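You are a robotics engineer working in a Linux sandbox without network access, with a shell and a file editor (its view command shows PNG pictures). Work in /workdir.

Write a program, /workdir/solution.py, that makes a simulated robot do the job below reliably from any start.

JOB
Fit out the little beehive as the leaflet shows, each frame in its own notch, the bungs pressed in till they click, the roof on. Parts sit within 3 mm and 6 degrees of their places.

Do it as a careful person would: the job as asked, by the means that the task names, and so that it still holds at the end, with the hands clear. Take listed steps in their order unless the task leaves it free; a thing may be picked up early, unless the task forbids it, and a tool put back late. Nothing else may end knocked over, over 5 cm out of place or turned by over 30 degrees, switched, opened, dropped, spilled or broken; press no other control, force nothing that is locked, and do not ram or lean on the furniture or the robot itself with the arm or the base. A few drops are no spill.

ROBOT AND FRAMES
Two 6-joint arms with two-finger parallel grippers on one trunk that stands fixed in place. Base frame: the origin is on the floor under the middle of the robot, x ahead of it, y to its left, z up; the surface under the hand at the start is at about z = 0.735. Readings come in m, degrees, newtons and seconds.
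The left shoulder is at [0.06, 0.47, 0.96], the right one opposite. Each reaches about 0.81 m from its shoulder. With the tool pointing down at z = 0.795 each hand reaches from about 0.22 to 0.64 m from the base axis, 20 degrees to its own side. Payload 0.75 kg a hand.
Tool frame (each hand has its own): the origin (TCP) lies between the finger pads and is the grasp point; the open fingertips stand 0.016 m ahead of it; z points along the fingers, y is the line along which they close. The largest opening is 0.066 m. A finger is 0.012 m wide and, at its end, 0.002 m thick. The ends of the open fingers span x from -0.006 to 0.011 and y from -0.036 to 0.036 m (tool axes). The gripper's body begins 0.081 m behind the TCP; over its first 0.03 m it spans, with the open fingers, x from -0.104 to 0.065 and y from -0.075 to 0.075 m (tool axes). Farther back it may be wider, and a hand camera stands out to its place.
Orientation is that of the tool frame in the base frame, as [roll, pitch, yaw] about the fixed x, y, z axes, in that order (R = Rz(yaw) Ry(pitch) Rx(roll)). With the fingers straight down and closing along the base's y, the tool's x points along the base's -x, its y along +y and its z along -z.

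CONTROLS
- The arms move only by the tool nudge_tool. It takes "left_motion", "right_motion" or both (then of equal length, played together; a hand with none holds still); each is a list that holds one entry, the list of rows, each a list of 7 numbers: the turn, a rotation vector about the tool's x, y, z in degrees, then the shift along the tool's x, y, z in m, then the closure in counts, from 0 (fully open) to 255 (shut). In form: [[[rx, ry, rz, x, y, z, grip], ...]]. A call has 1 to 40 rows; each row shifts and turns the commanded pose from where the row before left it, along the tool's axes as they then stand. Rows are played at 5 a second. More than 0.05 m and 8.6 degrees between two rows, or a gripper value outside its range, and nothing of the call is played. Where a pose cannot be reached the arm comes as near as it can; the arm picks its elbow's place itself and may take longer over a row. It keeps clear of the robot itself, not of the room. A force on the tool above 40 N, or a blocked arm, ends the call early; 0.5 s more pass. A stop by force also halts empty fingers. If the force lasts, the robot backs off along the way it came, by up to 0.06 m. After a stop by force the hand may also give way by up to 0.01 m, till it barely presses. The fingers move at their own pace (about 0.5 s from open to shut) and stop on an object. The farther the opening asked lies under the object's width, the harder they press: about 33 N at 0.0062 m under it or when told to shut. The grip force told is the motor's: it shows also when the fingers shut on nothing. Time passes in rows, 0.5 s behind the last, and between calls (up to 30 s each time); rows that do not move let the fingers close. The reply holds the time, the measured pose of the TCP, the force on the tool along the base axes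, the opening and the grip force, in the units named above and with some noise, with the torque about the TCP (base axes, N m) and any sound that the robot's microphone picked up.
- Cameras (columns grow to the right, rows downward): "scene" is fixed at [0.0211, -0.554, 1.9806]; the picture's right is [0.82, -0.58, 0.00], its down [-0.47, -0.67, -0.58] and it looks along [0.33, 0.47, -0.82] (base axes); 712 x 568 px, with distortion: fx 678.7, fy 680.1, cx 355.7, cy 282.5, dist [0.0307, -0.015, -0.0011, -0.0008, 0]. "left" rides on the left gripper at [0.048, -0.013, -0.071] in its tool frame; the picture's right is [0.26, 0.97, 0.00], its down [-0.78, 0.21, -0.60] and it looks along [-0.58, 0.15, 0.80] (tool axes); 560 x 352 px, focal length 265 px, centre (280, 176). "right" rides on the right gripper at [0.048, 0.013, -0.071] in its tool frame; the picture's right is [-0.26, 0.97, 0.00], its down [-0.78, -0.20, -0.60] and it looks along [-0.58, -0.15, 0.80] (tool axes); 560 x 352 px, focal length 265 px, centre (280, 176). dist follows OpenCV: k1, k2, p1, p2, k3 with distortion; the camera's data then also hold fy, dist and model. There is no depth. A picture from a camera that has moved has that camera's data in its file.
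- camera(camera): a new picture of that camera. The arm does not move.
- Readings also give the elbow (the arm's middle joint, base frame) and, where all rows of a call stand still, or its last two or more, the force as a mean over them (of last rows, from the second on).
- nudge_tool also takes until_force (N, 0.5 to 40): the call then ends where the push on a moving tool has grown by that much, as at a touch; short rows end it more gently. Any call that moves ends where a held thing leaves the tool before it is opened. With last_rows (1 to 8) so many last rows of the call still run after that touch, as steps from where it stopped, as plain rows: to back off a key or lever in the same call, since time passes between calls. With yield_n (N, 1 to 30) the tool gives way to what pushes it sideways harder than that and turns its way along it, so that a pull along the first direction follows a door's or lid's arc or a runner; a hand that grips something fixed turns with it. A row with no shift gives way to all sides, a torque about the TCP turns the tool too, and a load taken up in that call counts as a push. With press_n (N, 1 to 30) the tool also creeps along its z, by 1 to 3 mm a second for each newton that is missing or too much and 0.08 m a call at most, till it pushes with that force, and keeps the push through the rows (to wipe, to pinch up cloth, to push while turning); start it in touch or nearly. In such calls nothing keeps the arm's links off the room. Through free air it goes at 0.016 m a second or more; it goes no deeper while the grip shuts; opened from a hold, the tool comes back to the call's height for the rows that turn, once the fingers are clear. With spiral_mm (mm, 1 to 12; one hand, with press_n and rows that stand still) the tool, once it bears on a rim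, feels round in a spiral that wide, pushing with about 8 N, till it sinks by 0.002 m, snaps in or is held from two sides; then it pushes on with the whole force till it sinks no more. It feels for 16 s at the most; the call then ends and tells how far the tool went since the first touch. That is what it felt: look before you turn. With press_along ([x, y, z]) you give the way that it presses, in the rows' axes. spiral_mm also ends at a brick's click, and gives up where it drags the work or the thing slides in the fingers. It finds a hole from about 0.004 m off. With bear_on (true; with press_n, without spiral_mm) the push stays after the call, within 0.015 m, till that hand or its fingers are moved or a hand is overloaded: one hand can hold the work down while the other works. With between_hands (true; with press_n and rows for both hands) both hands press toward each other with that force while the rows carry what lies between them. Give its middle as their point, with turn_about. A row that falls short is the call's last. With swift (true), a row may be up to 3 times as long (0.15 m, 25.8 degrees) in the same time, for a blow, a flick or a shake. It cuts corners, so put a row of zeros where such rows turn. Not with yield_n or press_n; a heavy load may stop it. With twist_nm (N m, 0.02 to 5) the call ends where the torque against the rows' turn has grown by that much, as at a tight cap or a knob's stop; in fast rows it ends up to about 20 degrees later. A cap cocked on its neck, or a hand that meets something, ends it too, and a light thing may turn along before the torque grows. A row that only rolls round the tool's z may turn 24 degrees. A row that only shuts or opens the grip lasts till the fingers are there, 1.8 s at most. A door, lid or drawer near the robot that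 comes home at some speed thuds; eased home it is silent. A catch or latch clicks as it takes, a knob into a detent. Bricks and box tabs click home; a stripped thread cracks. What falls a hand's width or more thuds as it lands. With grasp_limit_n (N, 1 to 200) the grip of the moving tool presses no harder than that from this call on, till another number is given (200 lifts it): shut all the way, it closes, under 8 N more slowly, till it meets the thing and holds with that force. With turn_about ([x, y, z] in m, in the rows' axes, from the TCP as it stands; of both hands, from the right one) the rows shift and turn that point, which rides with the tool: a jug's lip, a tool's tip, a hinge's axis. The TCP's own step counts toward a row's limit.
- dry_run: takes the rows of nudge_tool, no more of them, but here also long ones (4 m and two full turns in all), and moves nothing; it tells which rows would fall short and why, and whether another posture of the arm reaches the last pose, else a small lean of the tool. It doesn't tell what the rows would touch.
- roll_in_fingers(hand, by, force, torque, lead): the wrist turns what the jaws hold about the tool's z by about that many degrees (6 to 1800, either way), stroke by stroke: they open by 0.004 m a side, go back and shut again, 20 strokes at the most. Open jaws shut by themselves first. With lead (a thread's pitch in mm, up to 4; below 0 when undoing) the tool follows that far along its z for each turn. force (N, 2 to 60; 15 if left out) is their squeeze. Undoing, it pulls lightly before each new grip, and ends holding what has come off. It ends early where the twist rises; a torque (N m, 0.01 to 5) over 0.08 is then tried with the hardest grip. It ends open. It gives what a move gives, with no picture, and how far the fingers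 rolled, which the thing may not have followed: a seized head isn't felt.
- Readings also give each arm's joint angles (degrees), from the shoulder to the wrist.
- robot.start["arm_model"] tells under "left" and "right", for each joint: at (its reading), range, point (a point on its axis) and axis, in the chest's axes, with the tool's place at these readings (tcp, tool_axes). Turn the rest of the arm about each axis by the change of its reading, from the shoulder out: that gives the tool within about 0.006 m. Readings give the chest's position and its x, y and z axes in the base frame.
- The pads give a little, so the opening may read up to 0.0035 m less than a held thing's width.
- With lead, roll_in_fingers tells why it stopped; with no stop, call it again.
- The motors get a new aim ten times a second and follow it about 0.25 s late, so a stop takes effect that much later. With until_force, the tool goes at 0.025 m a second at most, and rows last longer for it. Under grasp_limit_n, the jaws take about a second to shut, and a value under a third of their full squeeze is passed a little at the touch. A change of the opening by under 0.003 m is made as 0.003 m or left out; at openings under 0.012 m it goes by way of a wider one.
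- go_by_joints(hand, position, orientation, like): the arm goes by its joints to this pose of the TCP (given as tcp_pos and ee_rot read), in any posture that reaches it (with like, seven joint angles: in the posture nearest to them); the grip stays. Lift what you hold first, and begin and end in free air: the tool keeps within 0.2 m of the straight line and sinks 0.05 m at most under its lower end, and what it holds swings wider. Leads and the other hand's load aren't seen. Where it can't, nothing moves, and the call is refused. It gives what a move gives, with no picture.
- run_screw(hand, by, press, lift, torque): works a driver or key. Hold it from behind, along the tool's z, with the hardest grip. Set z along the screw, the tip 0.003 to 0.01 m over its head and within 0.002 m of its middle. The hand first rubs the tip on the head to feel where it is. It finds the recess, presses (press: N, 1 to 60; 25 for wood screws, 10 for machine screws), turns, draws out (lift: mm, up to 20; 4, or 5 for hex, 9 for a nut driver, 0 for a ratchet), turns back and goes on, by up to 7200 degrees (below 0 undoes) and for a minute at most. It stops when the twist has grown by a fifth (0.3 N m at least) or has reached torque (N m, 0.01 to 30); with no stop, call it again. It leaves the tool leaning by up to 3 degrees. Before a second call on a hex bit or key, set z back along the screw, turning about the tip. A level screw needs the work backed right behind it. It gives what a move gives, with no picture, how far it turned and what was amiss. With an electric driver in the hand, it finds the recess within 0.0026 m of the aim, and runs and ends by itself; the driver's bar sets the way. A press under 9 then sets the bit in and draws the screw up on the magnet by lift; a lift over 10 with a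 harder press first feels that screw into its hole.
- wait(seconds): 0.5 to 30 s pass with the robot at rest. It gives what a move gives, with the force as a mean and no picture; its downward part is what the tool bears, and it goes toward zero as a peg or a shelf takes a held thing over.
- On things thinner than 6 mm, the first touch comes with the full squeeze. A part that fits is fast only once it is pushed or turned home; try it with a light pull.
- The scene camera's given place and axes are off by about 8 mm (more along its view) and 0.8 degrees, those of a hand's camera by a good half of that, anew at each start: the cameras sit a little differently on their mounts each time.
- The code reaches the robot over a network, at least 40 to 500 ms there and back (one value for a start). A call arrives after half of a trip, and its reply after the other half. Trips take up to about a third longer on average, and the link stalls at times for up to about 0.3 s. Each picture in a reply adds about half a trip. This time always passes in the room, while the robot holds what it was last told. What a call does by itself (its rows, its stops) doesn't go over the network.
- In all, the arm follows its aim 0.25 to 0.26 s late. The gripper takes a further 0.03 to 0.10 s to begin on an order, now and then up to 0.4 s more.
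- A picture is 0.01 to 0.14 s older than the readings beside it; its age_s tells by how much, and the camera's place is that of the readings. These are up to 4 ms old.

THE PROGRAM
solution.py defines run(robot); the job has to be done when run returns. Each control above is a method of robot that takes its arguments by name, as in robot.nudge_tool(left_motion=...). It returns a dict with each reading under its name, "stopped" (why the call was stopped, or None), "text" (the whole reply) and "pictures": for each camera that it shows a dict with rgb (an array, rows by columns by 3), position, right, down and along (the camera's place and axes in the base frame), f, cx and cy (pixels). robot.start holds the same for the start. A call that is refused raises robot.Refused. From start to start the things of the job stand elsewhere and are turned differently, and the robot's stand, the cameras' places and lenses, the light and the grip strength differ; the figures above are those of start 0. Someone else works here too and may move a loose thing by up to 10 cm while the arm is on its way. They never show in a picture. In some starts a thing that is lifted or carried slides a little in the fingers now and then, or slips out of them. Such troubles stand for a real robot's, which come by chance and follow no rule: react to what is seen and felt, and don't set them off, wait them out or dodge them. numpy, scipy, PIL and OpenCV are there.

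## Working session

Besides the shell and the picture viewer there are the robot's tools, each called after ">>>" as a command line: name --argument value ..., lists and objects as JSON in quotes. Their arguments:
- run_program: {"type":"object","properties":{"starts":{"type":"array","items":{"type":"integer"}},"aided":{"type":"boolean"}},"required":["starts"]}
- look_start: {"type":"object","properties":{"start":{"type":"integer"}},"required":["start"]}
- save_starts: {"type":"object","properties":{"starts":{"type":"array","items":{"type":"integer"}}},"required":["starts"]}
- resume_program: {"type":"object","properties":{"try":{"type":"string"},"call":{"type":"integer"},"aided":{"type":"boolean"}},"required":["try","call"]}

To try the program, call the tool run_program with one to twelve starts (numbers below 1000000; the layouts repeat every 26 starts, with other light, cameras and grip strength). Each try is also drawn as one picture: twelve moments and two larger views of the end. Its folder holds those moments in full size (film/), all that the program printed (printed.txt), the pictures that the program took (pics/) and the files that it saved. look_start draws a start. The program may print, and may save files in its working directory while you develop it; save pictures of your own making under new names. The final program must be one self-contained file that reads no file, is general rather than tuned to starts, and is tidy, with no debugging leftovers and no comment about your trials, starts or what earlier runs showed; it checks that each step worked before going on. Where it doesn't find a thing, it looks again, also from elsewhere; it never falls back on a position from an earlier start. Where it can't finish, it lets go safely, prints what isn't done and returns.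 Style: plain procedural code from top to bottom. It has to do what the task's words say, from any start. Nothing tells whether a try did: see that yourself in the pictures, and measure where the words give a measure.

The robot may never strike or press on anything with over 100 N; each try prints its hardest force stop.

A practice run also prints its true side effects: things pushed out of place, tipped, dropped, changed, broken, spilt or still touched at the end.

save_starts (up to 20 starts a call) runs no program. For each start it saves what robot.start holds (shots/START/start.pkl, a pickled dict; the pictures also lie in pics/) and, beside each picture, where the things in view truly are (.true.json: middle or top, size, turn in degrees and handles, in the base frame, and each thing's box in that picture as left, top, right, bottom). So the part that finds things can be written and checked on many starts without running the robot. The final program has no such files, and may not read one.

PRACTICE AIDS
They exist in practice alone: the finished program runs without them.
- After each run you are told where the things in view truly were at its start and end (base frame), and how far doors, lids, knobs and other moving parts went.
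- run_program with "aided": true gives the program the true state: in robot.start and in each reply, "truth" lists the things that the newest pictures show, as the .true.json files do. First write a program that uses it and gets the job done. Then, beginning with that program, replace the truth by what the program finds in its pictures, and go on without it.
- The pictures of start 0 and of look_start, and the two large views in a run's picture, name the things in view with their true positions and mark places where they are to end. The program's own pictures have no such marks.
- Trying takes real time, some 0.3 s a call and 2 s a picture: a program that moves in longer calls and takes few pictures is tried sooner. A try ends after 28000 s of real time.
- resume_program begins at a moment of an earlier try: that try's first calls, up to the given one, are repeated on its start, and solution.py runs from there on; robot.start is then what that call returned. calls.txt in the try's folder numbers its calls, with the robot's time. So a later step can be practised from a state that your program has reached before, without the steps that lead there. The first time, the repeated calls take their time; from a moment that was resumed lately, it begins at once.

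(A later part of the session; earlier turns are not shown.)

```bash
cd /workdir && cat src/h_plan.py src/i_move.py dbg.py x4.py x5.py
```

```text
# ---------------------------------------------------------------- choosing grasps and ways

PAD = np.array([0.0032, 0, 0.012])
ALONG_BAR = range(-36, 37, 6)
# For each kind: the axis that the fingers close along, the width there, and the points for the pads' middle.
GRIPS = {'block': [(1, 26, [-1.5, 0, 1.5], [0], [38]), (1, 50, [0], [0], [20]), (0, 12, [0], [0], [24, 34])],
         'landing': [(1, 36, [-14.5], [0], [14.5, 15.5]), (0, 10, [-14.5], [-8, 0, 8], [14.5, 15.5])],
         'excluder': [(1, 10, ALONG_BAR, [0], [81, 83.5])],
         'feeder': [(1, 14, ALONG_BAR, [0], [80, 81.5])],
         'crown': [(1, 14, ALONG_BAR, [0], [19, 21, 23])],
         'roof': [(0, 16, [0], ALONG_BAR, [47, 50, 53])],
         'bung': [(1, 28, [0], [0], [15])],
         **{kind: [(1, 18, ALONG_BAR, [0], [76, 78.5])] for kind in FRAMES}}
grasp_lists = {}


def grasps_of(kind):
    """The poses of the tool on a part, with the width held and a cost for holding it off its middle or by its edge."""
    if kind not in grasp_lists:
        lists = []
        for axis, width, *ranges in GRIPS[kind]:
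            x, y, z, angle, flip = np.array(list(itertools.product(*ranges, range(0, 360, 5), (0, 180)))).T
            across = (turn(2, 90), np.eye(3), turn(0, 90))[axis]
            G = pose(across @ turn(1, angle) @ turn(2, flip), np.c_[x, y, z] / 1000) @ shift(-PAD)
            fit = (flip == 0) | (kind == 'landing')
            points, pad = hand_points(width / 1000 + 0.004)
            fit[fit] = (distance_to(MODELS[kind], apply(G[fit], points), 0.01) - pad).min(1) > 0.001
            lists.append((G[fit], np.full(fit.sum(), width / 1000), ((x * x + y * y) / 18 ** 2 + (z - z.min()) / 4)[fit]))
        grasp_lists[kind] = [np.concatenate(column) for column in zip(*lists)]
    return grasp_lists[kind]


def likenesses(kind):
    """The turns after which a part looks the same."""
    return pose(turn(2, np.arange(0, 360, {'landing': 360, 'bung': 15}.get(kind, 180))))


def berth(base, T, gates, lead=0.0, drops=(0.0,)):
    """A place for a part on the thing base. On its way in, it has to be lined up at the heights gates, and it comes
    from lead in front of the place. It may be let go at the heights drops."""
    return dict(base=base, pose=T, gates=gates, lead=lead, drops=np.array(drops))


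def notch(number, kind):
    bar = SOLIDS[kind][0][1][:, 2].min()
    seat = shift(np.array([0, NOTCHES[number][0], 98.9 - bar]) / 1000)
    return berth('hive', seat, (0.123 - seat[2, 3], 0.023), drops=(0, 0.003, 0.006, 0.009, 0.012))


def berth_pose(place):
    return things[place['base']]['pose'] @ place['pose']


def way_out(name):
    """How high a part has to be lifted till it is clear of what surrounds it."""
    heights = np.arange(0.02, 0.125, 0.005)
    room = room_around(apply(shift(Z * heights[:, None]) @ things[name]['pose'], model_of(name)['points'][::3]), 0, (name,))
    return heights[np.argmax(room > 0.006)]


def backed(P):
    """The tool's pose before it comes down to P, and after it has left."""
    return shift(0.03 * Z - 0.025 * P[..., :3, 2]) @ P


def reach_costs(hand, P, lifted):
    """Joint angles for the tool's poses P, and a cost that is infinite where the way to them is out of reach."""
    q = joints_for(hand, np.stack([P, lifted, backed(P)]))
    room = np.minimum(joint_room(q), q[..., 2] - 26).min(0)
    sight = P[..., 2, :3] @ arms[hand]['camera'][:3, 2]
    cost = 3 * (1 + sight) + 4 / np.maximum(room, 1) + 20 / q[0, ..., 4].clip(1)
    return q[0], np.where((room > 2) & (np.ptp(q, axis=0).max(-1) < 45), cost, np.inf)


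def hand_room(name, P, width):
    """The room round the hand, opened so far, while it comes down to each of the tool's poses P."""
    points, pad = hand_points(width)
    room = np.concatenate([room_around(apply(P[first:first + 300], points), pad, (name,), 0.008) for first in range(0, len(P), 300)])
    for higher in (shift(0.012 * Z) @ P, backed(P)):
        room[room > 0] = np.minimum(room[room > 0], room_around(apply(higher[room > 0], points), pad, (name,), 0.008))
    return room


def room_costs(name, P, widths, cost):
    """Adds to the finite costs for want of room."""
    for width in np.unique(widths):
        chosen = np.isfinite(cost) & (widths == width)
        if chosen.any():
            room = hand_room(name, P[chosen], width)
            cost[chosen] += np.where(room > 0.0005, 0.004 / (room.clip(0) + 0.001), np.inf)
    return cost


def taking(hand, name, T, G, widths, lift, roughly=False):
    """For each likeness of the part at T and each grasp: the tool's pose, the joint angles and the cost of taking it."""
    P = (T @ likenesses(things[name]['kind']))[:, None] @ G
    q, cost = reach_costs(hand, P, shift(lift * Z) @ P)
    return P, q, cost if roughly else room_costs(name, P, widths + 0.007, cost)


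def putting(hand, name, place, G, widths, roughly=False):
    """The same for putting it in a place, with the heights at which it is let go as a further, first axis."""
    T = berth_pose(place)
    P = (T @ likenesses(things[name]['kind']))[:, None] @ G
    lifted = shift((place['gates'][0] + 0.008) * Z - place['lead'] * T[:3, 0]) @ P
    P = shift(place['drops'][:, None, None, None] * Z) @ P
    q, cost = reach_costs(hand, P, np.broadcast_to(lifted, P.shape))
    cost += place['drops'][:, None, None] / 0.006
    return P, q, cost if roughly else room_costs(name, P, widths + 0.003, cost)


def spare_places(name):
    """Places where a part can wait for a new grip."""
    kind = things[name]['kind']
    places = []
    if kind in (*FRAMES, 'excluder', 'feeder'):
        places += [notch(number, kind) for number, (_, width) in enumerate(NOTCHES) if width > GRIPS[kind][0][1]]
        places = [place for place in places if room_around(apply(berth_pose(place), model_of(name)['points'])[None], 0, (name, 'hive'))[0] > 0.004]
    if kind not in (*FRAMES, 'excluder'):
        rests = [R for R, _ in RESTS[kind][:2 if kind == 'block' else 1]]
        spots = ground(random.uniform([0.22, -0.4], [0.5, 0.4], (3000, 2)), name)
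        R = turn(2, random.uniform(0, 360, len(spots))) @ np.array(rests)[random.integers(len(rests), size=len(spots))]
        poses = np.array([resting(kind, *pair) for pair in zip(R, spots)])
        points = apply(poses, surface_points(SOLIDS[kind], 25))
        level = np.ptp(ground(apply(poses, corners_of(kind)[::3]).reshape(-1, 3), name)[:, 2].reshape(len(poses), -1), axis=1) < 0.001
        free = level & (spots[:, 2] < BOARD_TOP + 0.001) & (room_around(points, 0, (name, 'table', 'board')) > 0.015)
        places += [berth('table', inverse(things['table']['pose']) @ T, (0.012,)) for T in poses[free][:250]]
    return places


def plan_move(name, home):
    """The next move of a part: the hand, the tool's pose on it, the width held, and home or a place on the way there."""
    T, lift = things[name]['pose'], way_out(name)
    G, widths, costs = grasps_of(things[name]['kind'])
    takes = {hand: taking(hand, name, T, G, widths, lift) for hand in HANDS}

    def best_move(hand, place, roughly=False):
        P, q, cost = takes[hand]
        k = np.flatnonzero(np.isfinite(cost.min(0)))
        _, end_q, end_cost = putting(hand, name, place, G[k], widths[k], roughly)
        total = costs[k] + cost[:, None, k] + end_cost.min(0) + np.abs(q[:, None, k] - end_q[0])[..., 3:].sum(-1) / 200
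        if not np.isfinite(total).any():
            return np.inf, None
        like, _, grasp = np.unravel_index(total.argmin(), total.shape)
        return total.min(), (hand, P[like, k[grasp]], widths[k[grasp]], place)

    def onward(hand, place, roughly=False):
        k = np.flatnonzero(np.isfinite(ends[hand]))
        return (ends[hand][k] + taking(hand, name, berth_pose(place), G[k], widths[k], place['gates'][0], roughly)[2]).min(initial=np.inf)

    moves = [best_move(hand, home) for hand in HANDS]
    if min(cost for cost, _ in moves) > 12:
        ends = {hand: costs + putting(hand, name, home, G, widths)[2].min((0, 1)) for hand in HANDS}
        places = spare_places(name)
        rough = [min(best_move(hand, place, True)[0] for hand in HANDS) + min(onward(hand, place, True) for hand in HANDS) for place in places]
        for number in np.argsort(rough)[:min(25, np.isfinite(rough).sum())]:
            cost, move = min((best_move(hand, places[number]) for hand in HANDS), key=lambda one: one[0])
            moves.append((cost + min(onward(hand, places[number]) for hand in HANDS), move))
    cost, move = min(moves, key=lambda one: one[0])
    if not np.isfinite(cost):
        raise Trouble('no grip on the %s leads to its place' % name)
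    PLANNED[:] = [cost]
    return move
PLANNED = []


def homes():
    """The parts in the leaflet's order, each with its kind and its place."""
    frames = [('honey', 4), ('foundation', 3), ('brood', 2), ('foundation', 1), ('honey', 0)]
    return [('entrance block', 'block', berth('hive', shift([-0.07255, 0, 0.0218]), (0.023,), lead=0.012)),
            ('landing board', 'landing', berth('hive', shift([-0.105, 0, 0.0118]), (0.018,))),
            *(('frame %d' % (number + 1), kind, notch(number, kind)) for kind, number in frames),
            ('queen excluder', 'excluder', notch(5, 'excluder')), ('feeder', 'feeder', notch(6, 'feeder')),
            ('crown board', 'crown', berth('hive', shift([0, 0, 0.1115]), (0.012,))),
            ('first bung', 'bung', berth('crown board', shift([0, 0.0696, 0.0036]), (0.013,))),
            ('second bung', 'bung', berth('crown board', shift([0, -0.0696, 0.0036]), (0.013,))),
            ('roof', 'roof', berth('hive', shift([0, 0, 0.109]), (0.04,)))]
# ---------------------------------------------------------------- taking and putting

def pad_of(T):
    return apply(T, [PAD])[0]


def creep(robot, hand, move, twist=np.zeros(3)):
    """Shifts the arm's command a little, and turns it about the pads."""
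    start = tool_pose(hand, arms[hand]['command'])
    target = shift(pad_of(start) + move) @ as_pose(np.r_[0, 0, 0, twist]) @ shift(-pad_of(start)) @ start
    if not send(robot, hand, joints_for(hand, between(start, target, int(np.linalg.norm(move) / 0.004) + 1))):
        raise Trouble('the %s arm was stopped' % hand)


def hover(robot, hand, P):
    """Goes straight to P and ends with the shoulder's play taken up downward, so that the tool can creep down from there."""
    start = tool_pose(hand)
    length, angle = apart(start, P)
    path = joints_for(hand, between(start, P, int(max(length / 0.008, angle / 3)) + 1))
    higher = path - np.outer(np.linspace(0, 1, len(path) + 1)[1:], [0, 1, 0, 0, 0, 0])
    if not follow(robot, hand, np.clip(np.vstack([higher, (higher[-1] + path[-1]) / 2, path[-1]]), LOWEST, HIGHEST)):
        raise Trouble('the %s arm was stopped' % hand)


def lower(robot, hand, goal, guided=False, pace=0.008):
    """Creeps down to goal, keeping the tool over it. Stops where the tool no longer follows; returns the height left."""
    owed, tries = 0, 0
    while tries < 5 and owed < 0.005:
        now = tool_pose(hand)
        error, twist = pad_of(goal) - pad_of(now), as_step(goal @ inverse(now))[3:]
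        TRACE.append(np.r_[error * 1000, np.degrees(np.linalg.norm(twist)), owed * 1000])  #D
        if error[2] > -0.0007:
            tries += 1
            if guided or np.hypot(*error[:2]) < 0.0005:
                break
        sideways = np.clip(0.5 * error[:2], -0.0005, 0.0005) if guided else 0.9 * error[:2]
        move = np.r_[sideways, np.clip(0.5 * error[2] - 0.0004, -pace, 0)]
        creep(robot, hand, move, twist * (not guided and np.linalg.norm(twist) > np.radians(0.6)))
        owed = max(0, owed + pad_of(tool_pose(hand))[2] - pad_of(now)[2] - move[2])
    trace()  #D
    return pad_of(tool_pose(hand))[2] - pad_of(goal)[2]


def opening_for(name, P, width, gaps):
    """The widest of these openings that has room."""
    return min(next((width + gap for gap in gaps if hand_room(name, P[None], width + gap)[0] > 0.002), width + gaps[-1]), OPEN)


def measure_held(picture, hand):
    """Finds how the part sits in the fingers."""
    name, tool = arms[hand]['held'], tool_pose(hand)
    thing = things[name]
    fits = [search([(picture, model_of(name), screens(name))], tool @ thing['in tool'],
                   covariance(mm, degrees, inverse(thing['in tool']) @ shift(PAD)))
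            for mm, degrees in (([1.5, 1, 1.5], [1.5, 3, 1.5]), ([6, 1.5, 6], [5, 15, 5]))]
    fit = max(fits, key=merit)
    note('held', name, 'score %.2f n %d' % (fit['score'], fit['count']), shift(-PAD) @ inverse(tool) @ fit['pose'] @ inverse(thing['in tool']) @ shift(PAD), 'width %.1f' % (arms[hand]['width'] * 1000))  #D
    if fit['score'] < 0.4:
        raise Trouble('the %s is not seen in the fingers' % name)
    thing['in tool'] = inverse(tool) @ fit['pose']


def take(robot, hand, name, P, width):
    """Grips a part with the tool at P and lifts it clear."""
    arm, thing = arms[hand], things[name]
    grasp = inverse(thing['pose']) @ P
    free_hand(robot, hand)
    arm['grip'] = opening_for(name, P, width, (0.022, 0.016, 0.012, 0.009, 0.007))
    travel(robot, hand, joints_for(hand, backed(P)))
    fit = sight(photograph(robot, hand), name)
    note('before', name, fit, inverse(thing['pose']) @ fit['pose'], 'opening', arm['grip'])  #D
    if fit['score'] < 0.45 or fit['strain'] > 30:
        thing['pose'] = None
        raise Trouble('the %s is no longer there' % name)
    note_fit(name, fit)
    P, lift = thing['pose'] @ grasp, way_out(name)
    hover(robot, hand, shift(0.012 * Z) @ P)
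    if lower(robot, hand, P) > 0.003:
        raise Trouble('the fingers did not get down to the %s' % name)
    set_grip(robot, hand, 0)
    note('closed', arm['width'], width)  #D
    if not -0.0045 < arm['width'] - width < 0.003:
        set_grip(robot, hand, opening_for(name, P, width, (0.016, 0.012, 0.007)))
        raise Trouble('the fingers did not close on the %s' % name)
    arm['held'], thing['in tool'], thing['width'] = name, inverse(tool_pose(hand)) @ thing['pose'], width
    if not slide(robot, hand, shift(lift * Z) @ tool_pose(hand), 0.006):
        raise Trouble('the %s did not come up' % name)
    measure_held(photograph(robot, hand), hand)


def aim(robot, hand, place, seat):
    """Looks at the held part and at its place; returns the tool's pose that seats it."""
    name, base = arms[hand]['held'], things[place['base']]['pose']
    picture = photograph(robot, hand)
    measure_held(picture, hand)
    if place['base'] != 'table':
        doubt = covariance(0.8, 0.25, inverse(picture['view'] @ base))
        fit = refine([(picture, model_of(place['base']), screens(place['base']))], base, base, doubt, (6, 4, 3, 2, 2))
        note('base', 'score %.2f n %d strain %.1f' % (fit['score'], fit['count'], fit['strain']), inverse(base @ seat) @ fit['pose'] @ seat)  #D
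        if fit['score'] > 0.45:
            base = fit['pose']
    return base @ seat @ inverse(things[name]['in tool'])


def let_go(robot, hand):
    """Opens the fingers as far as there is room and draws the hand back."""
    arm, P = arms[hand], tool_pose(hand)
    name = arm['held']
    things[name].update(pose=P @ things[name]['in tool'], doubt=covariance(1, 1))
    set_grip(robot, hand, opening_for(name, P, things[name]['width'], (0.014, 0.01, 0.007, 0.005, 0.004)))
    arm['held'] = None
    path = np.concatenate([between(P, shift(0.012 * Z) @ P, 3), between(shift(0.012 * Z) @ P, backed(P), 4)])
    follow(robot, hand, np.clip(joints_for(hand, path), LOWEST, HIGHEST))


def put(robot, hand, place):
    """Carries the held part to a place and lets it go there."""
    name = arms[hand]['held']
    thing = things[name]
    _, _, cost = putting(hand, name, place, inverse(thing['in tool'])[None], np.array([thing['width']]))
    if not np.isfinite(cost).any():
        raise Trouble('the %s cannot be put down with this grip' % name)
    drop, like, _ = np.unravel_index(cost.argmin(), cost.shape)
    seat = place['pose'] @ likenesses(thing['kind'])[like]
    goal = things[place['base']]['pose'] @ seat @ inverse(thing['in tool'])
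    above = (place['gates'][0] + 0.008) * Z - place['lead'] * berth_pose(place)[:3, 0]
    travel(robot, hand, joints_for(hand, shift(above) @ goal))
    for gate in place['gates']:
        if gate != place['gates'][0]:
            lower(robot, hand, shift((gate + 0.006) * Z) @ goal)
        goal = aim(robot, hand, place, seat)
        if gate == place['gates'][0]:
            hover(robot, hand, shift(above - 0.002 * Z) @ goal)
        lower(robot, hand, shift((gate - 0.003) * Z) @ goal, pace=0.003)
    left = lower(robot, hand, shift(place['drops'][drop] * Z) @ goal, True, 0.003)
    note('seated', name, 'drop', place['drops'][drop], 'left %.1f' % (left * 1000))  #D
    let_go(robot, hand)
    thing['pose'] = things[place['base']]['pose'] @ seat
    picture = photograph(robot, hand)
    fit = search([(picture, model_of(name), screens(name))], thing['pose'], covariance([3, 3, 8], 4))
    note('after', name, 'score %.2f n %d' % (fit['score'], fit['count']), inverse(thing['pose']) @ fit['pose'])  #D
    note_fit(name, fit)
# ---- debugging aids (not in the final program)
import pickle, time, os
np.set_printoptions(precision=2, suppress=True, linewidth=220)
LOG = []
def short(v):
    if isinstance(v, dict) and 'score' in v: return 'score %.2f n %d strain %.1f at %s' % (v['score'], v['count'], v['strain'], short(v['pose']))
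    if isinstance(v, np.ndarray) and v.shape == (4, 4): return str(np.r_[v[:3, 3] * 1000, Rotation.from_matrix(v[:3, :3]).as_euler('xyz', degrees=True)].round(1))
    if isinstance(v, float): return '%.4g' % v
    return str(v)
CLOCK = {'t': 0, 'calls': 0}
def note(*a): print('[%d %.0fs]' % (CLOCK['calls'], CLOCK['t']), *map(short, a))
def draw(picture, items, scale=2, flip=True):
    im = cv2.resize((255 * (picture['rgb'][..., ::-1] / 255.) ** 0.75).astype(np.uint8), None, fx=scale, fy=scale, interpolation=cv2.INTER_CUBIC)
    for k, (M, T) in enumerate(items):
        i = shown(picture, M, T, [it for m, it in enumerate(items) if m != k])
        for u in (project(picture, apply(picture['view'] @ T, M['points'][i])) + 0.5) * scale - 0.5:
            cv2.circle(im, (int(u[0] * 16), int(u[1] * 16)), 9, (255, 0, 255), -1, cv2.LINE_AA, 4)
    return im[::-1, ::-1].copy() if flip and 'q' in picture else im
PICS = []
class Spy:
    def __init__(s, robot): s.robot, s.start, s.Refused = robot, robot.start, robot.Refused
    def __getattr__(s, name):
        def call(**k):
            r = getattr(s.robot, name)(**k); CLOCK['calls'] += 1; CLOCK['t'] = r.get('t', CLOCK['t']); CLOCK['last'] = r
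            if name == 'nudge_tool': LOG.append(dict(call=CLOCK['calls'], k=k, r={a: b for a, b in r.items() if a not in ('pictures', 'truth')}, before={h: (a['q'].copy(), a['command'].copy()) for h, a in arms.items()}))
            if r.get('truth'): CLOCK['truth'] = r['truth']
            if r.get('stopped') or 'short' in r.get('text', ''): note('STOP', r.get('stopped'), [l for l in r['text'].split('\n') if 'short' in l])
            return r
        return call
_photograph = photograph
def photograph(robot, camera):
    p = _photograph(robot, camera); p['camera'] = camera; p['call'] = CLOCK['calls']; p['truth'] = CLOCK['last'].get('truth')
    p['things'] = {k: dict(v) for k, v in things.items()}; p['arms'] = {k: dict(v, **{'open view': None}) for k, v in arms.items()}; p['tag'] = CLOCK.get('tag')
    for old in PICS[-12:-11]:
        for k in [k for k in old if isinstance(k, tuple)]: del old[k]
    PICS.append(p); return p
def dump():
    pickle.dump(dict(pics=[{k: v for k, v in p.items() if isinstance(k, str) and k not in ('log', 'hidden', 'hsv')} for p in PICS], things=things, arms={k: dict(v, **{'open view': None}) for k, v in arms.items()}, log=LOG), open('log.pkl', 'wb'))
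def load(path):
    D = pickle.load(open(path, 'rb')); things.clear(); things.update(D['things']); arms.clear(); arms.update(D['arms'])
    for i, p in enumerate(D['pics']):
        D['pics'][i] = p = dict(develop(p), view=p['view'])
        if 'q' in p: p['hidden'] = mask_of(p, finger_solids(p['width']), inverse(arms[p['camera']]['camera'] @ p['view']))
    return D
def restore(p):
    things.clear(); things.update({k: dict(v) for k, v in p['things'].items()}); arms.clear(); arms.update({k: dict(v) for k, v in p['arms'].items()})
TRACE = []
def trace():
    print('   lower', ' | '.join('%.1f %.1f %.1f r%.1f o%.0f' % tuple(t) for t in (TRACE if len(TRACE) < 9 else TRACE[:2] + TRACE[-6:])), '(%d)' % len(TRACE)); TRACE.clear()
def checkpoint():
    slim = {h: dict(a, **{'open view': {k: v for k, v in a['open view'].items() if k in ('f', 'cx', 'cy', 'hidden')}}) for h, a in arms.items()}
    pickle.dump(dict(things=things, arms=slim, scene=scene), open('ck%d.pkl' % CLOCK['calls'], 'wb')); note('CHECKPOINT')
def resume(path):
    D = pickle.load(open(path, 'rb')); things.update(D['things']); arms.update(D['arms']); scene.update(D['scene']); CLOCK['calls'] = int(path.split('ck')[-1][:-4])
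def run(robot):
    robot = Spy(robot)
    try:
        start_arms(robot)
        for h in HANDS: park(robot, h)
        picture = find_hive(robot)
        for h in HANDS:
            free_hand(robot, h); calibrate_arm(robot, h)
        for name, kind, _ in homes(): put_thing(name, kind, None)
        survey(robot, picture)
        for name, kind, home in homes()[:9]:
            checkpoint()
            for leg in range(2):
                confirm(robot, name)
                hand, P, width, place = plan_move(name, home)
                note('PLAN', name, hand, PLANNED[0], P, place is home)
                take(robot, hand, name, P, width)
                put(robot, hand, place)
                if place is home: break
        checkpoint()
    finally:
        dump()
DOWN = np.diag([-1., 1, -1])
def run(robot):
    robot = Spy(robot)
    try:
        start_arms(robot); h = 'right'; a = arms[h]
        park(robot, 'left')
        for tilt, y in ((50, 0.0), (35, -0.09), (20, -0.3)):
            T = pose(turn(1, -tilt) @ DOWN @ turn(2, 180), [0.545, y, 0.93]); q0 = joints_for(h, T)
            travel(robot, h, q0)
            for rep in range(3):
                hover(robot, h, T)
                for k in range(22):
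                    creep(robot, h, np.r_[random.normal(size=2) * 0.0007 * (rep > 0), -0.002 * (k % 3 if rep < 2 else 2)])
    finally:
        dump()
```

View /workdir/start0/pics/000_scene.png

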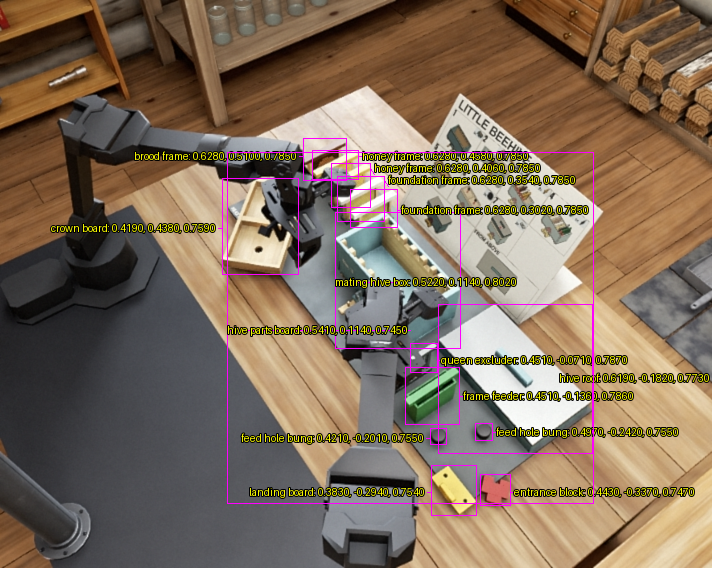

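```bash
cd /workdir; ls runs; ls runs/020_start16 runs/021_start16; tail -n 80 runs/020_start16/printed.txt | cut -c1-330
```

```text
002_start1
004_start18
005_start18
006_start18
007_start18
008_start18
008_start3
009_start1
009_start16
009_start2
010_start16
011_start16
012_start16
012_start4
013_start6
014_start6
015_start6
016_start6
017_start6
018_start6
019_start0
019_start1
019_start10
019_start13
019_start14
019_start17
019_start20
019_start21
019_start23
019_start3
019_start5
019_start8
020_start16
021_start16
runs/020_start16:
calls.txt
ck123.pkl
ck175.pkl
ck55.pkl
ck88.pkl
film
film.png
log.pkl
pics
printed.txt
solution.py

runs/021_start16:
calls.txt
film
film.png
log.pkl
pics
printed.txt
solution.py
[17 51s] misfits left [0.45 1.83 0.28 1.4  0.58 1.45]
[33 111s] misfits right [2.89 2.65 0.73 0.57 2.04 4.14]
[55 195s] holder 0 foundation score 0.73 n 518 strain 0.2 at [627.2 197.6 743.8   0.1  -0.3  -0.6]
[55 195s] holder 1 foundation score 0.77 n 378 strain 2.3 at [627.8 247.4 744.5  -1.4  -0.5  -0.9]
[55 195s] holder 2 honey score 0.76 n 448 strain 0.9 at [628.5 302.6 744.    0.7  -0.4  -1. ]
[55 195s] holder 3 honey score 0.78 n 283 strain 0.3 at [629.1 353.6 744.1  -0.1  -0.5  -0.8]
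[55 195s] holder 4 brood score 0.79 n 208 strain 0.3 at [628.6 405.9 743.8   0.    0.3  -0.2]
[55 195s] holder 5 excluder score 0.79 n 528 strain 0.4 at [ 445.1 -173.   743.5   -0.3    0.1   -0.5]
[55 195s] spot roof 9 score 0.77 n 1504 strain 0.3 at [ 612.3 -286.8  743.9    0.1   -0.1  179.4]
[55 195s] spot feeder 9 score 0.80 n 1470 strain 0.2 at [ 444.2 -237.5  744.1    0.4    0.2   -0.5]
[55 195s] spot crown board 9 score 0.81 n 2227 strain 1.3 at [415.1 291.9 742.5  -2.4  -2.6  51.5]
[55 195s] spot landing board 9 score 0.77 n 420 strain 0.4 at [ 408.3 -363.   744.9   -1.7    0.3   -0.2]
[55 195s] spot entrance block 9 score 0.68 n 340 strain 0.4 at [ 477.5 -374.1  745.3   -1.5    0.8   -0.5]
[55 195s] spot first bung 9 score 0.79 n 344 strain 0.4 at [ 473.1 -303.5  744.8   -0.5    3.5   -3.1]
[55 195s] spot second bung 9 score 0.83 n 173 strain 0.6 at [ 348.7 -409.4  734.9   -0.1   -2.7   -0. ]
[55 195s] CHECKPOINT
[57 219s] confirm entrance block score 0.76 n 162 strain 1.0 at [ 477.7 -373.8  744.7   -0.5    1.2   -0.4]
[57 219s] PLAN entrance block right 4.163 [ 489.  -373.4  791.3 -179.4  -31.2  179.3] True
[59 226s] before entrance block score 0.81 n 148 strain 0.1 at [ 477.4 -373.8  744.6   -0.6    1.1   -0.5] [-0.3 -0.  -0.1 -0.1 -0.1 -0.1] opening 0.048
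   lower -0.3 -2.0 -12.3 r0.4 o0 | 0.8 -1.9 -6.0 r0.4 o0 | 1.9 -0.1 -0.6 r0.6 o0 | 1.9 0.4 1.3 r0.7 o0 | 0.1 0.3 1.3 r0.4 o0 (5)
[65 234s] closed 0.0249 0.026
[67 236s] held entrance block score 0.88 n 86 [-0.3 -0.   0.3  0.5 -0.3 -0.5] width 24.9
[70 253s] held entrance block score 0.87 n 83 [-0.1  0.2  0.3 -0.1 -0.2 -0. ] width 24.9
[70 253s] base score 0.69 n 568 strain 1.5 [-0.4  0.4 -0.6  0.1  0.2 -0. ]
   lower 12.7 0.6 -9.7 r0.3 o0 | 5.0 -0.4 -3.3 r0.3 o0 | -0.1 0.5 -1.3 r0.2 o0 | -0.8 -0.2 -0.6 r0.2 o0 | -0.8 -0.4 -0.2 r0.2 o1 | -0.3 0.1 0.6 r0.3 o0 (6)
   lower -0.3 0.1 -19.4 r0.3 o0 | -0.9 -0.7 -19.5 r0.3 o3 | 0.1 0.2 -11.5 r0.2 o4 | 0.1 0.1 -7.9 r0.1 o3 | 0.5 -0.0 -4.4 r0.2 o3 | 0.5 0.1 -2.3 r0.0 o4 | 0.5 0.3 -0.7 r0.1 o4 | 0.5 0.3 -0.3 r0.1 o4 (10)
[85 266s] seated entrance block drop 0 left 0.3
[88 270s] after entrance block score 0.68 n 129 [-0.3 -0.   0.3 -0.1  0.9 -0.5]
[88 270s] CHECKPOINT
[91 280s] confirm landing board score 0.76 n 176 strain 0.3 at [ 408.5 -362.7  745.7   -1.5    0.1   -0.5]
[91 280s] PLAN landing board right 4.076 [ 382.8 -361.9  766.4  177.6  -49.9    1.3] True
[94 290s] before landing board score 0.77 n 249 strain 1.2 at [ 408.5 -362.5  745.3   -0.3   -0.5   -0.8] [ 0.   0.2 -0.3  1.2 -0.6 -0.3] opening 0.058
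   lower -3.1 0.1 -13.0 r0.6 o0 | -0.7 -0.5 -6.4 r0.8 o0 | 0.1 -1.9 -4.1 r0.4 o2 | 1.1 -0.0 -0.2 r0.4 o0 | 0.6 1.3 0.8 r0.4 o0 | -0.4 0.5 0.7 r0.3 o0 | -0.5 0.5 0.6 r0.3 o0 | -1.2 0.7 0.3 r0.1 o1 (8)
[104 301s] closed 0.035 0.036
[106 302s] held landing board score 0.86 n 184 [-0.1 -1.2  0.2 -0.1 -0.3  0.5] width 35.0
[108 310s] held landing board score 0.83 n 184 [ 0.2 -0.1 -0.2 -0.3  0.1 -0.1] width 35.0
[108 310s] base score 0.70 n 213 strain 0.9 [ 0.5 -0.3 -0.3 -0.1  0.  -0.1]
   lower -2.5 0.2 -10.2 r0.1 o0 | -1.7 1.3 -5.5 r0.2 o0 | 0.3 0.7 -1.0 r0.3 o0 | 0.2 -0.7 -0.4 r0.2 o1 | -0.0 -0.8 -0.6 r0.3 o1 | -0.0 -0.6 -0.1 r0.2 o2 | -0.3 -1.1 -0.4 r0.4 o2 | 0.2 -0.6 0.8 r0.4 o2 (9)
   lower 0.1 -0.5 -14.0 r0.4 o0 | -0.1 -0.6 -13.3 r0.6 o2 (2)
[120 320s] seated landing board drop 0 left 13.2
[123 323s] after landing board score 0.78 n 233 [-0.2  0.5  0.5  0.  -0.4 -0. ]
[123 323s] CHECKPOINT
[127 343s] confirm frame 5 score 0.79 n 287 strain 0.2 at [628.7 302.7 744.2   0.7  -0.5  -0.7]
[127 343s] PLAN frame 5 left 7.344 [ 610.4  302.   824.6 -178.8  -55.5   -1.7] True
[129 350s] before frame 5 score 0.93 n 318 strain 2.3 at [627.9 301.  744.8  -0.3   0.   -0.8] [-0.8 -1.7  0.3 -0.9  0.5 -0.1] opening 0.027
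   lower 0.6 0.6 -10.4 r0.3 o0 | 0.3 -0.2 -4.2 r0.5 o0 | -1.0 -0.9 0.1 r0.3 o0 | -0.7 0.2 -0.1 r0.3 o1 | -1.0 0.4 -0.6 r0.5 o2 | -1.2 0.7 -1.0 r0.6 o3 | -1.6 1.3 -1.5 r0.7 o4 | -0.4 0.3 -0.1 r0.5 o4 (10)
[141 362s] closed 0.0173 0.018
[143 364s] held frame 5 score 0.93 n 235 [-1.4  1.7  1.2 -1.3  1.3 -2. ] width 17.1
[145 371s] held frame 5 score 0.90 n 232 [ 0.   0.  -0.2 -0.  -0.5 -0. ] width 17.1
[145 371s] base score 0.84 n 694 strain 0.1 [-0.  -0.   0.2  0.  -0.  -0. ]
   lower 0.6 -0.5 2.2 r0.7 o0 | 0.2 -0.3 0.4 r0.5 o2 (2)
   lower 0.2 -0.3 -62.7 r0.5 o0 | -0.6 0.1 -59.4 r0.1 o5 | 0.0 -0.6 -48.0 r0.2 o1 | 0.3 -1.0 -40.4 r0.2 o2 (4)
[152 379s] held frame 5 score 0.90 n 242 [ 0.1 -0.  -0.  -0.1 -0.3  0. ] width 17.1
[152 379s] base score 0.81 n 823 strain 0.2 [ 0.2  0.1  0.3 -0.  -0.   0. ]
   lower -0.2 -0.2 -47.9 r0.3 o0 | 0.7 0.8 -43.0 r0.2 o0 | 0.8 1.2 -40.2 r0.2 o0 | 1.0 1.1 -35.7 r0.4 o0 | 0.4 0.2 -31.2 r0.4 o0 | -0.0 0.5 -31.6 r0.4 o3 (6)
   lower -0.8 0.4 -38.2 r0.5 o0 | -0.7 -0.2 -35.3 r0.4 o0 | -0.1 -2.0 -7.1 r0.3 o0 | 1.0 -0.4 -3.3 r0.5 o0 | 1.1 0.0 -2.2 r0.3 o1 | 1.0 0.3 -1.9 r0.3 o2 | 1.0 0.8 -1.6 r0.2 o3 | 1.2 0.7 1.2 r0.3 o2 (15)
[172 395s] seated frame 5 drop 0.012 left -1.2
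[175 399s] after frame 5 score 0.95 n 263 [-0.2  0.5  2.5  0.4 -2.3  0.2]
[175 399s] CHECKPOINT
[177 402s] confirm frame 4 score 0.87 n 273 strain 0.8 at [627.4 197.9 744.9   0.6  -0.6  -0.7]
[177 402s] PLAN frame 4 left 3.943 [ 610.4  197.3  827.9 -179.3  -40.6   -1.2] True
[179 406s] before frame 4 score 0.92 n 273 strain 1.2 at [626.5 197.4 745.   -0.1   0.   -0.7] [-0.9 -0.6  0.1 -0.6  0.6 -0. ] opening 0.04
   lower -1.6 0.3 -13.2 r0.3 o0 (1)
Traceback (most recent call last):
  File "solution.py", line 1462, in run
    take(robot, hand, name, P, width)
    ~~~~^^^^^^^^^^^^^^^^^^^^^^^^^^^^^
  File "solution.py", line 1329, in take
    raise Trouble('the fingers did not get down to the %s' % name)
<run_path>.Trouble: the fingers did not get down to the frame 4
```

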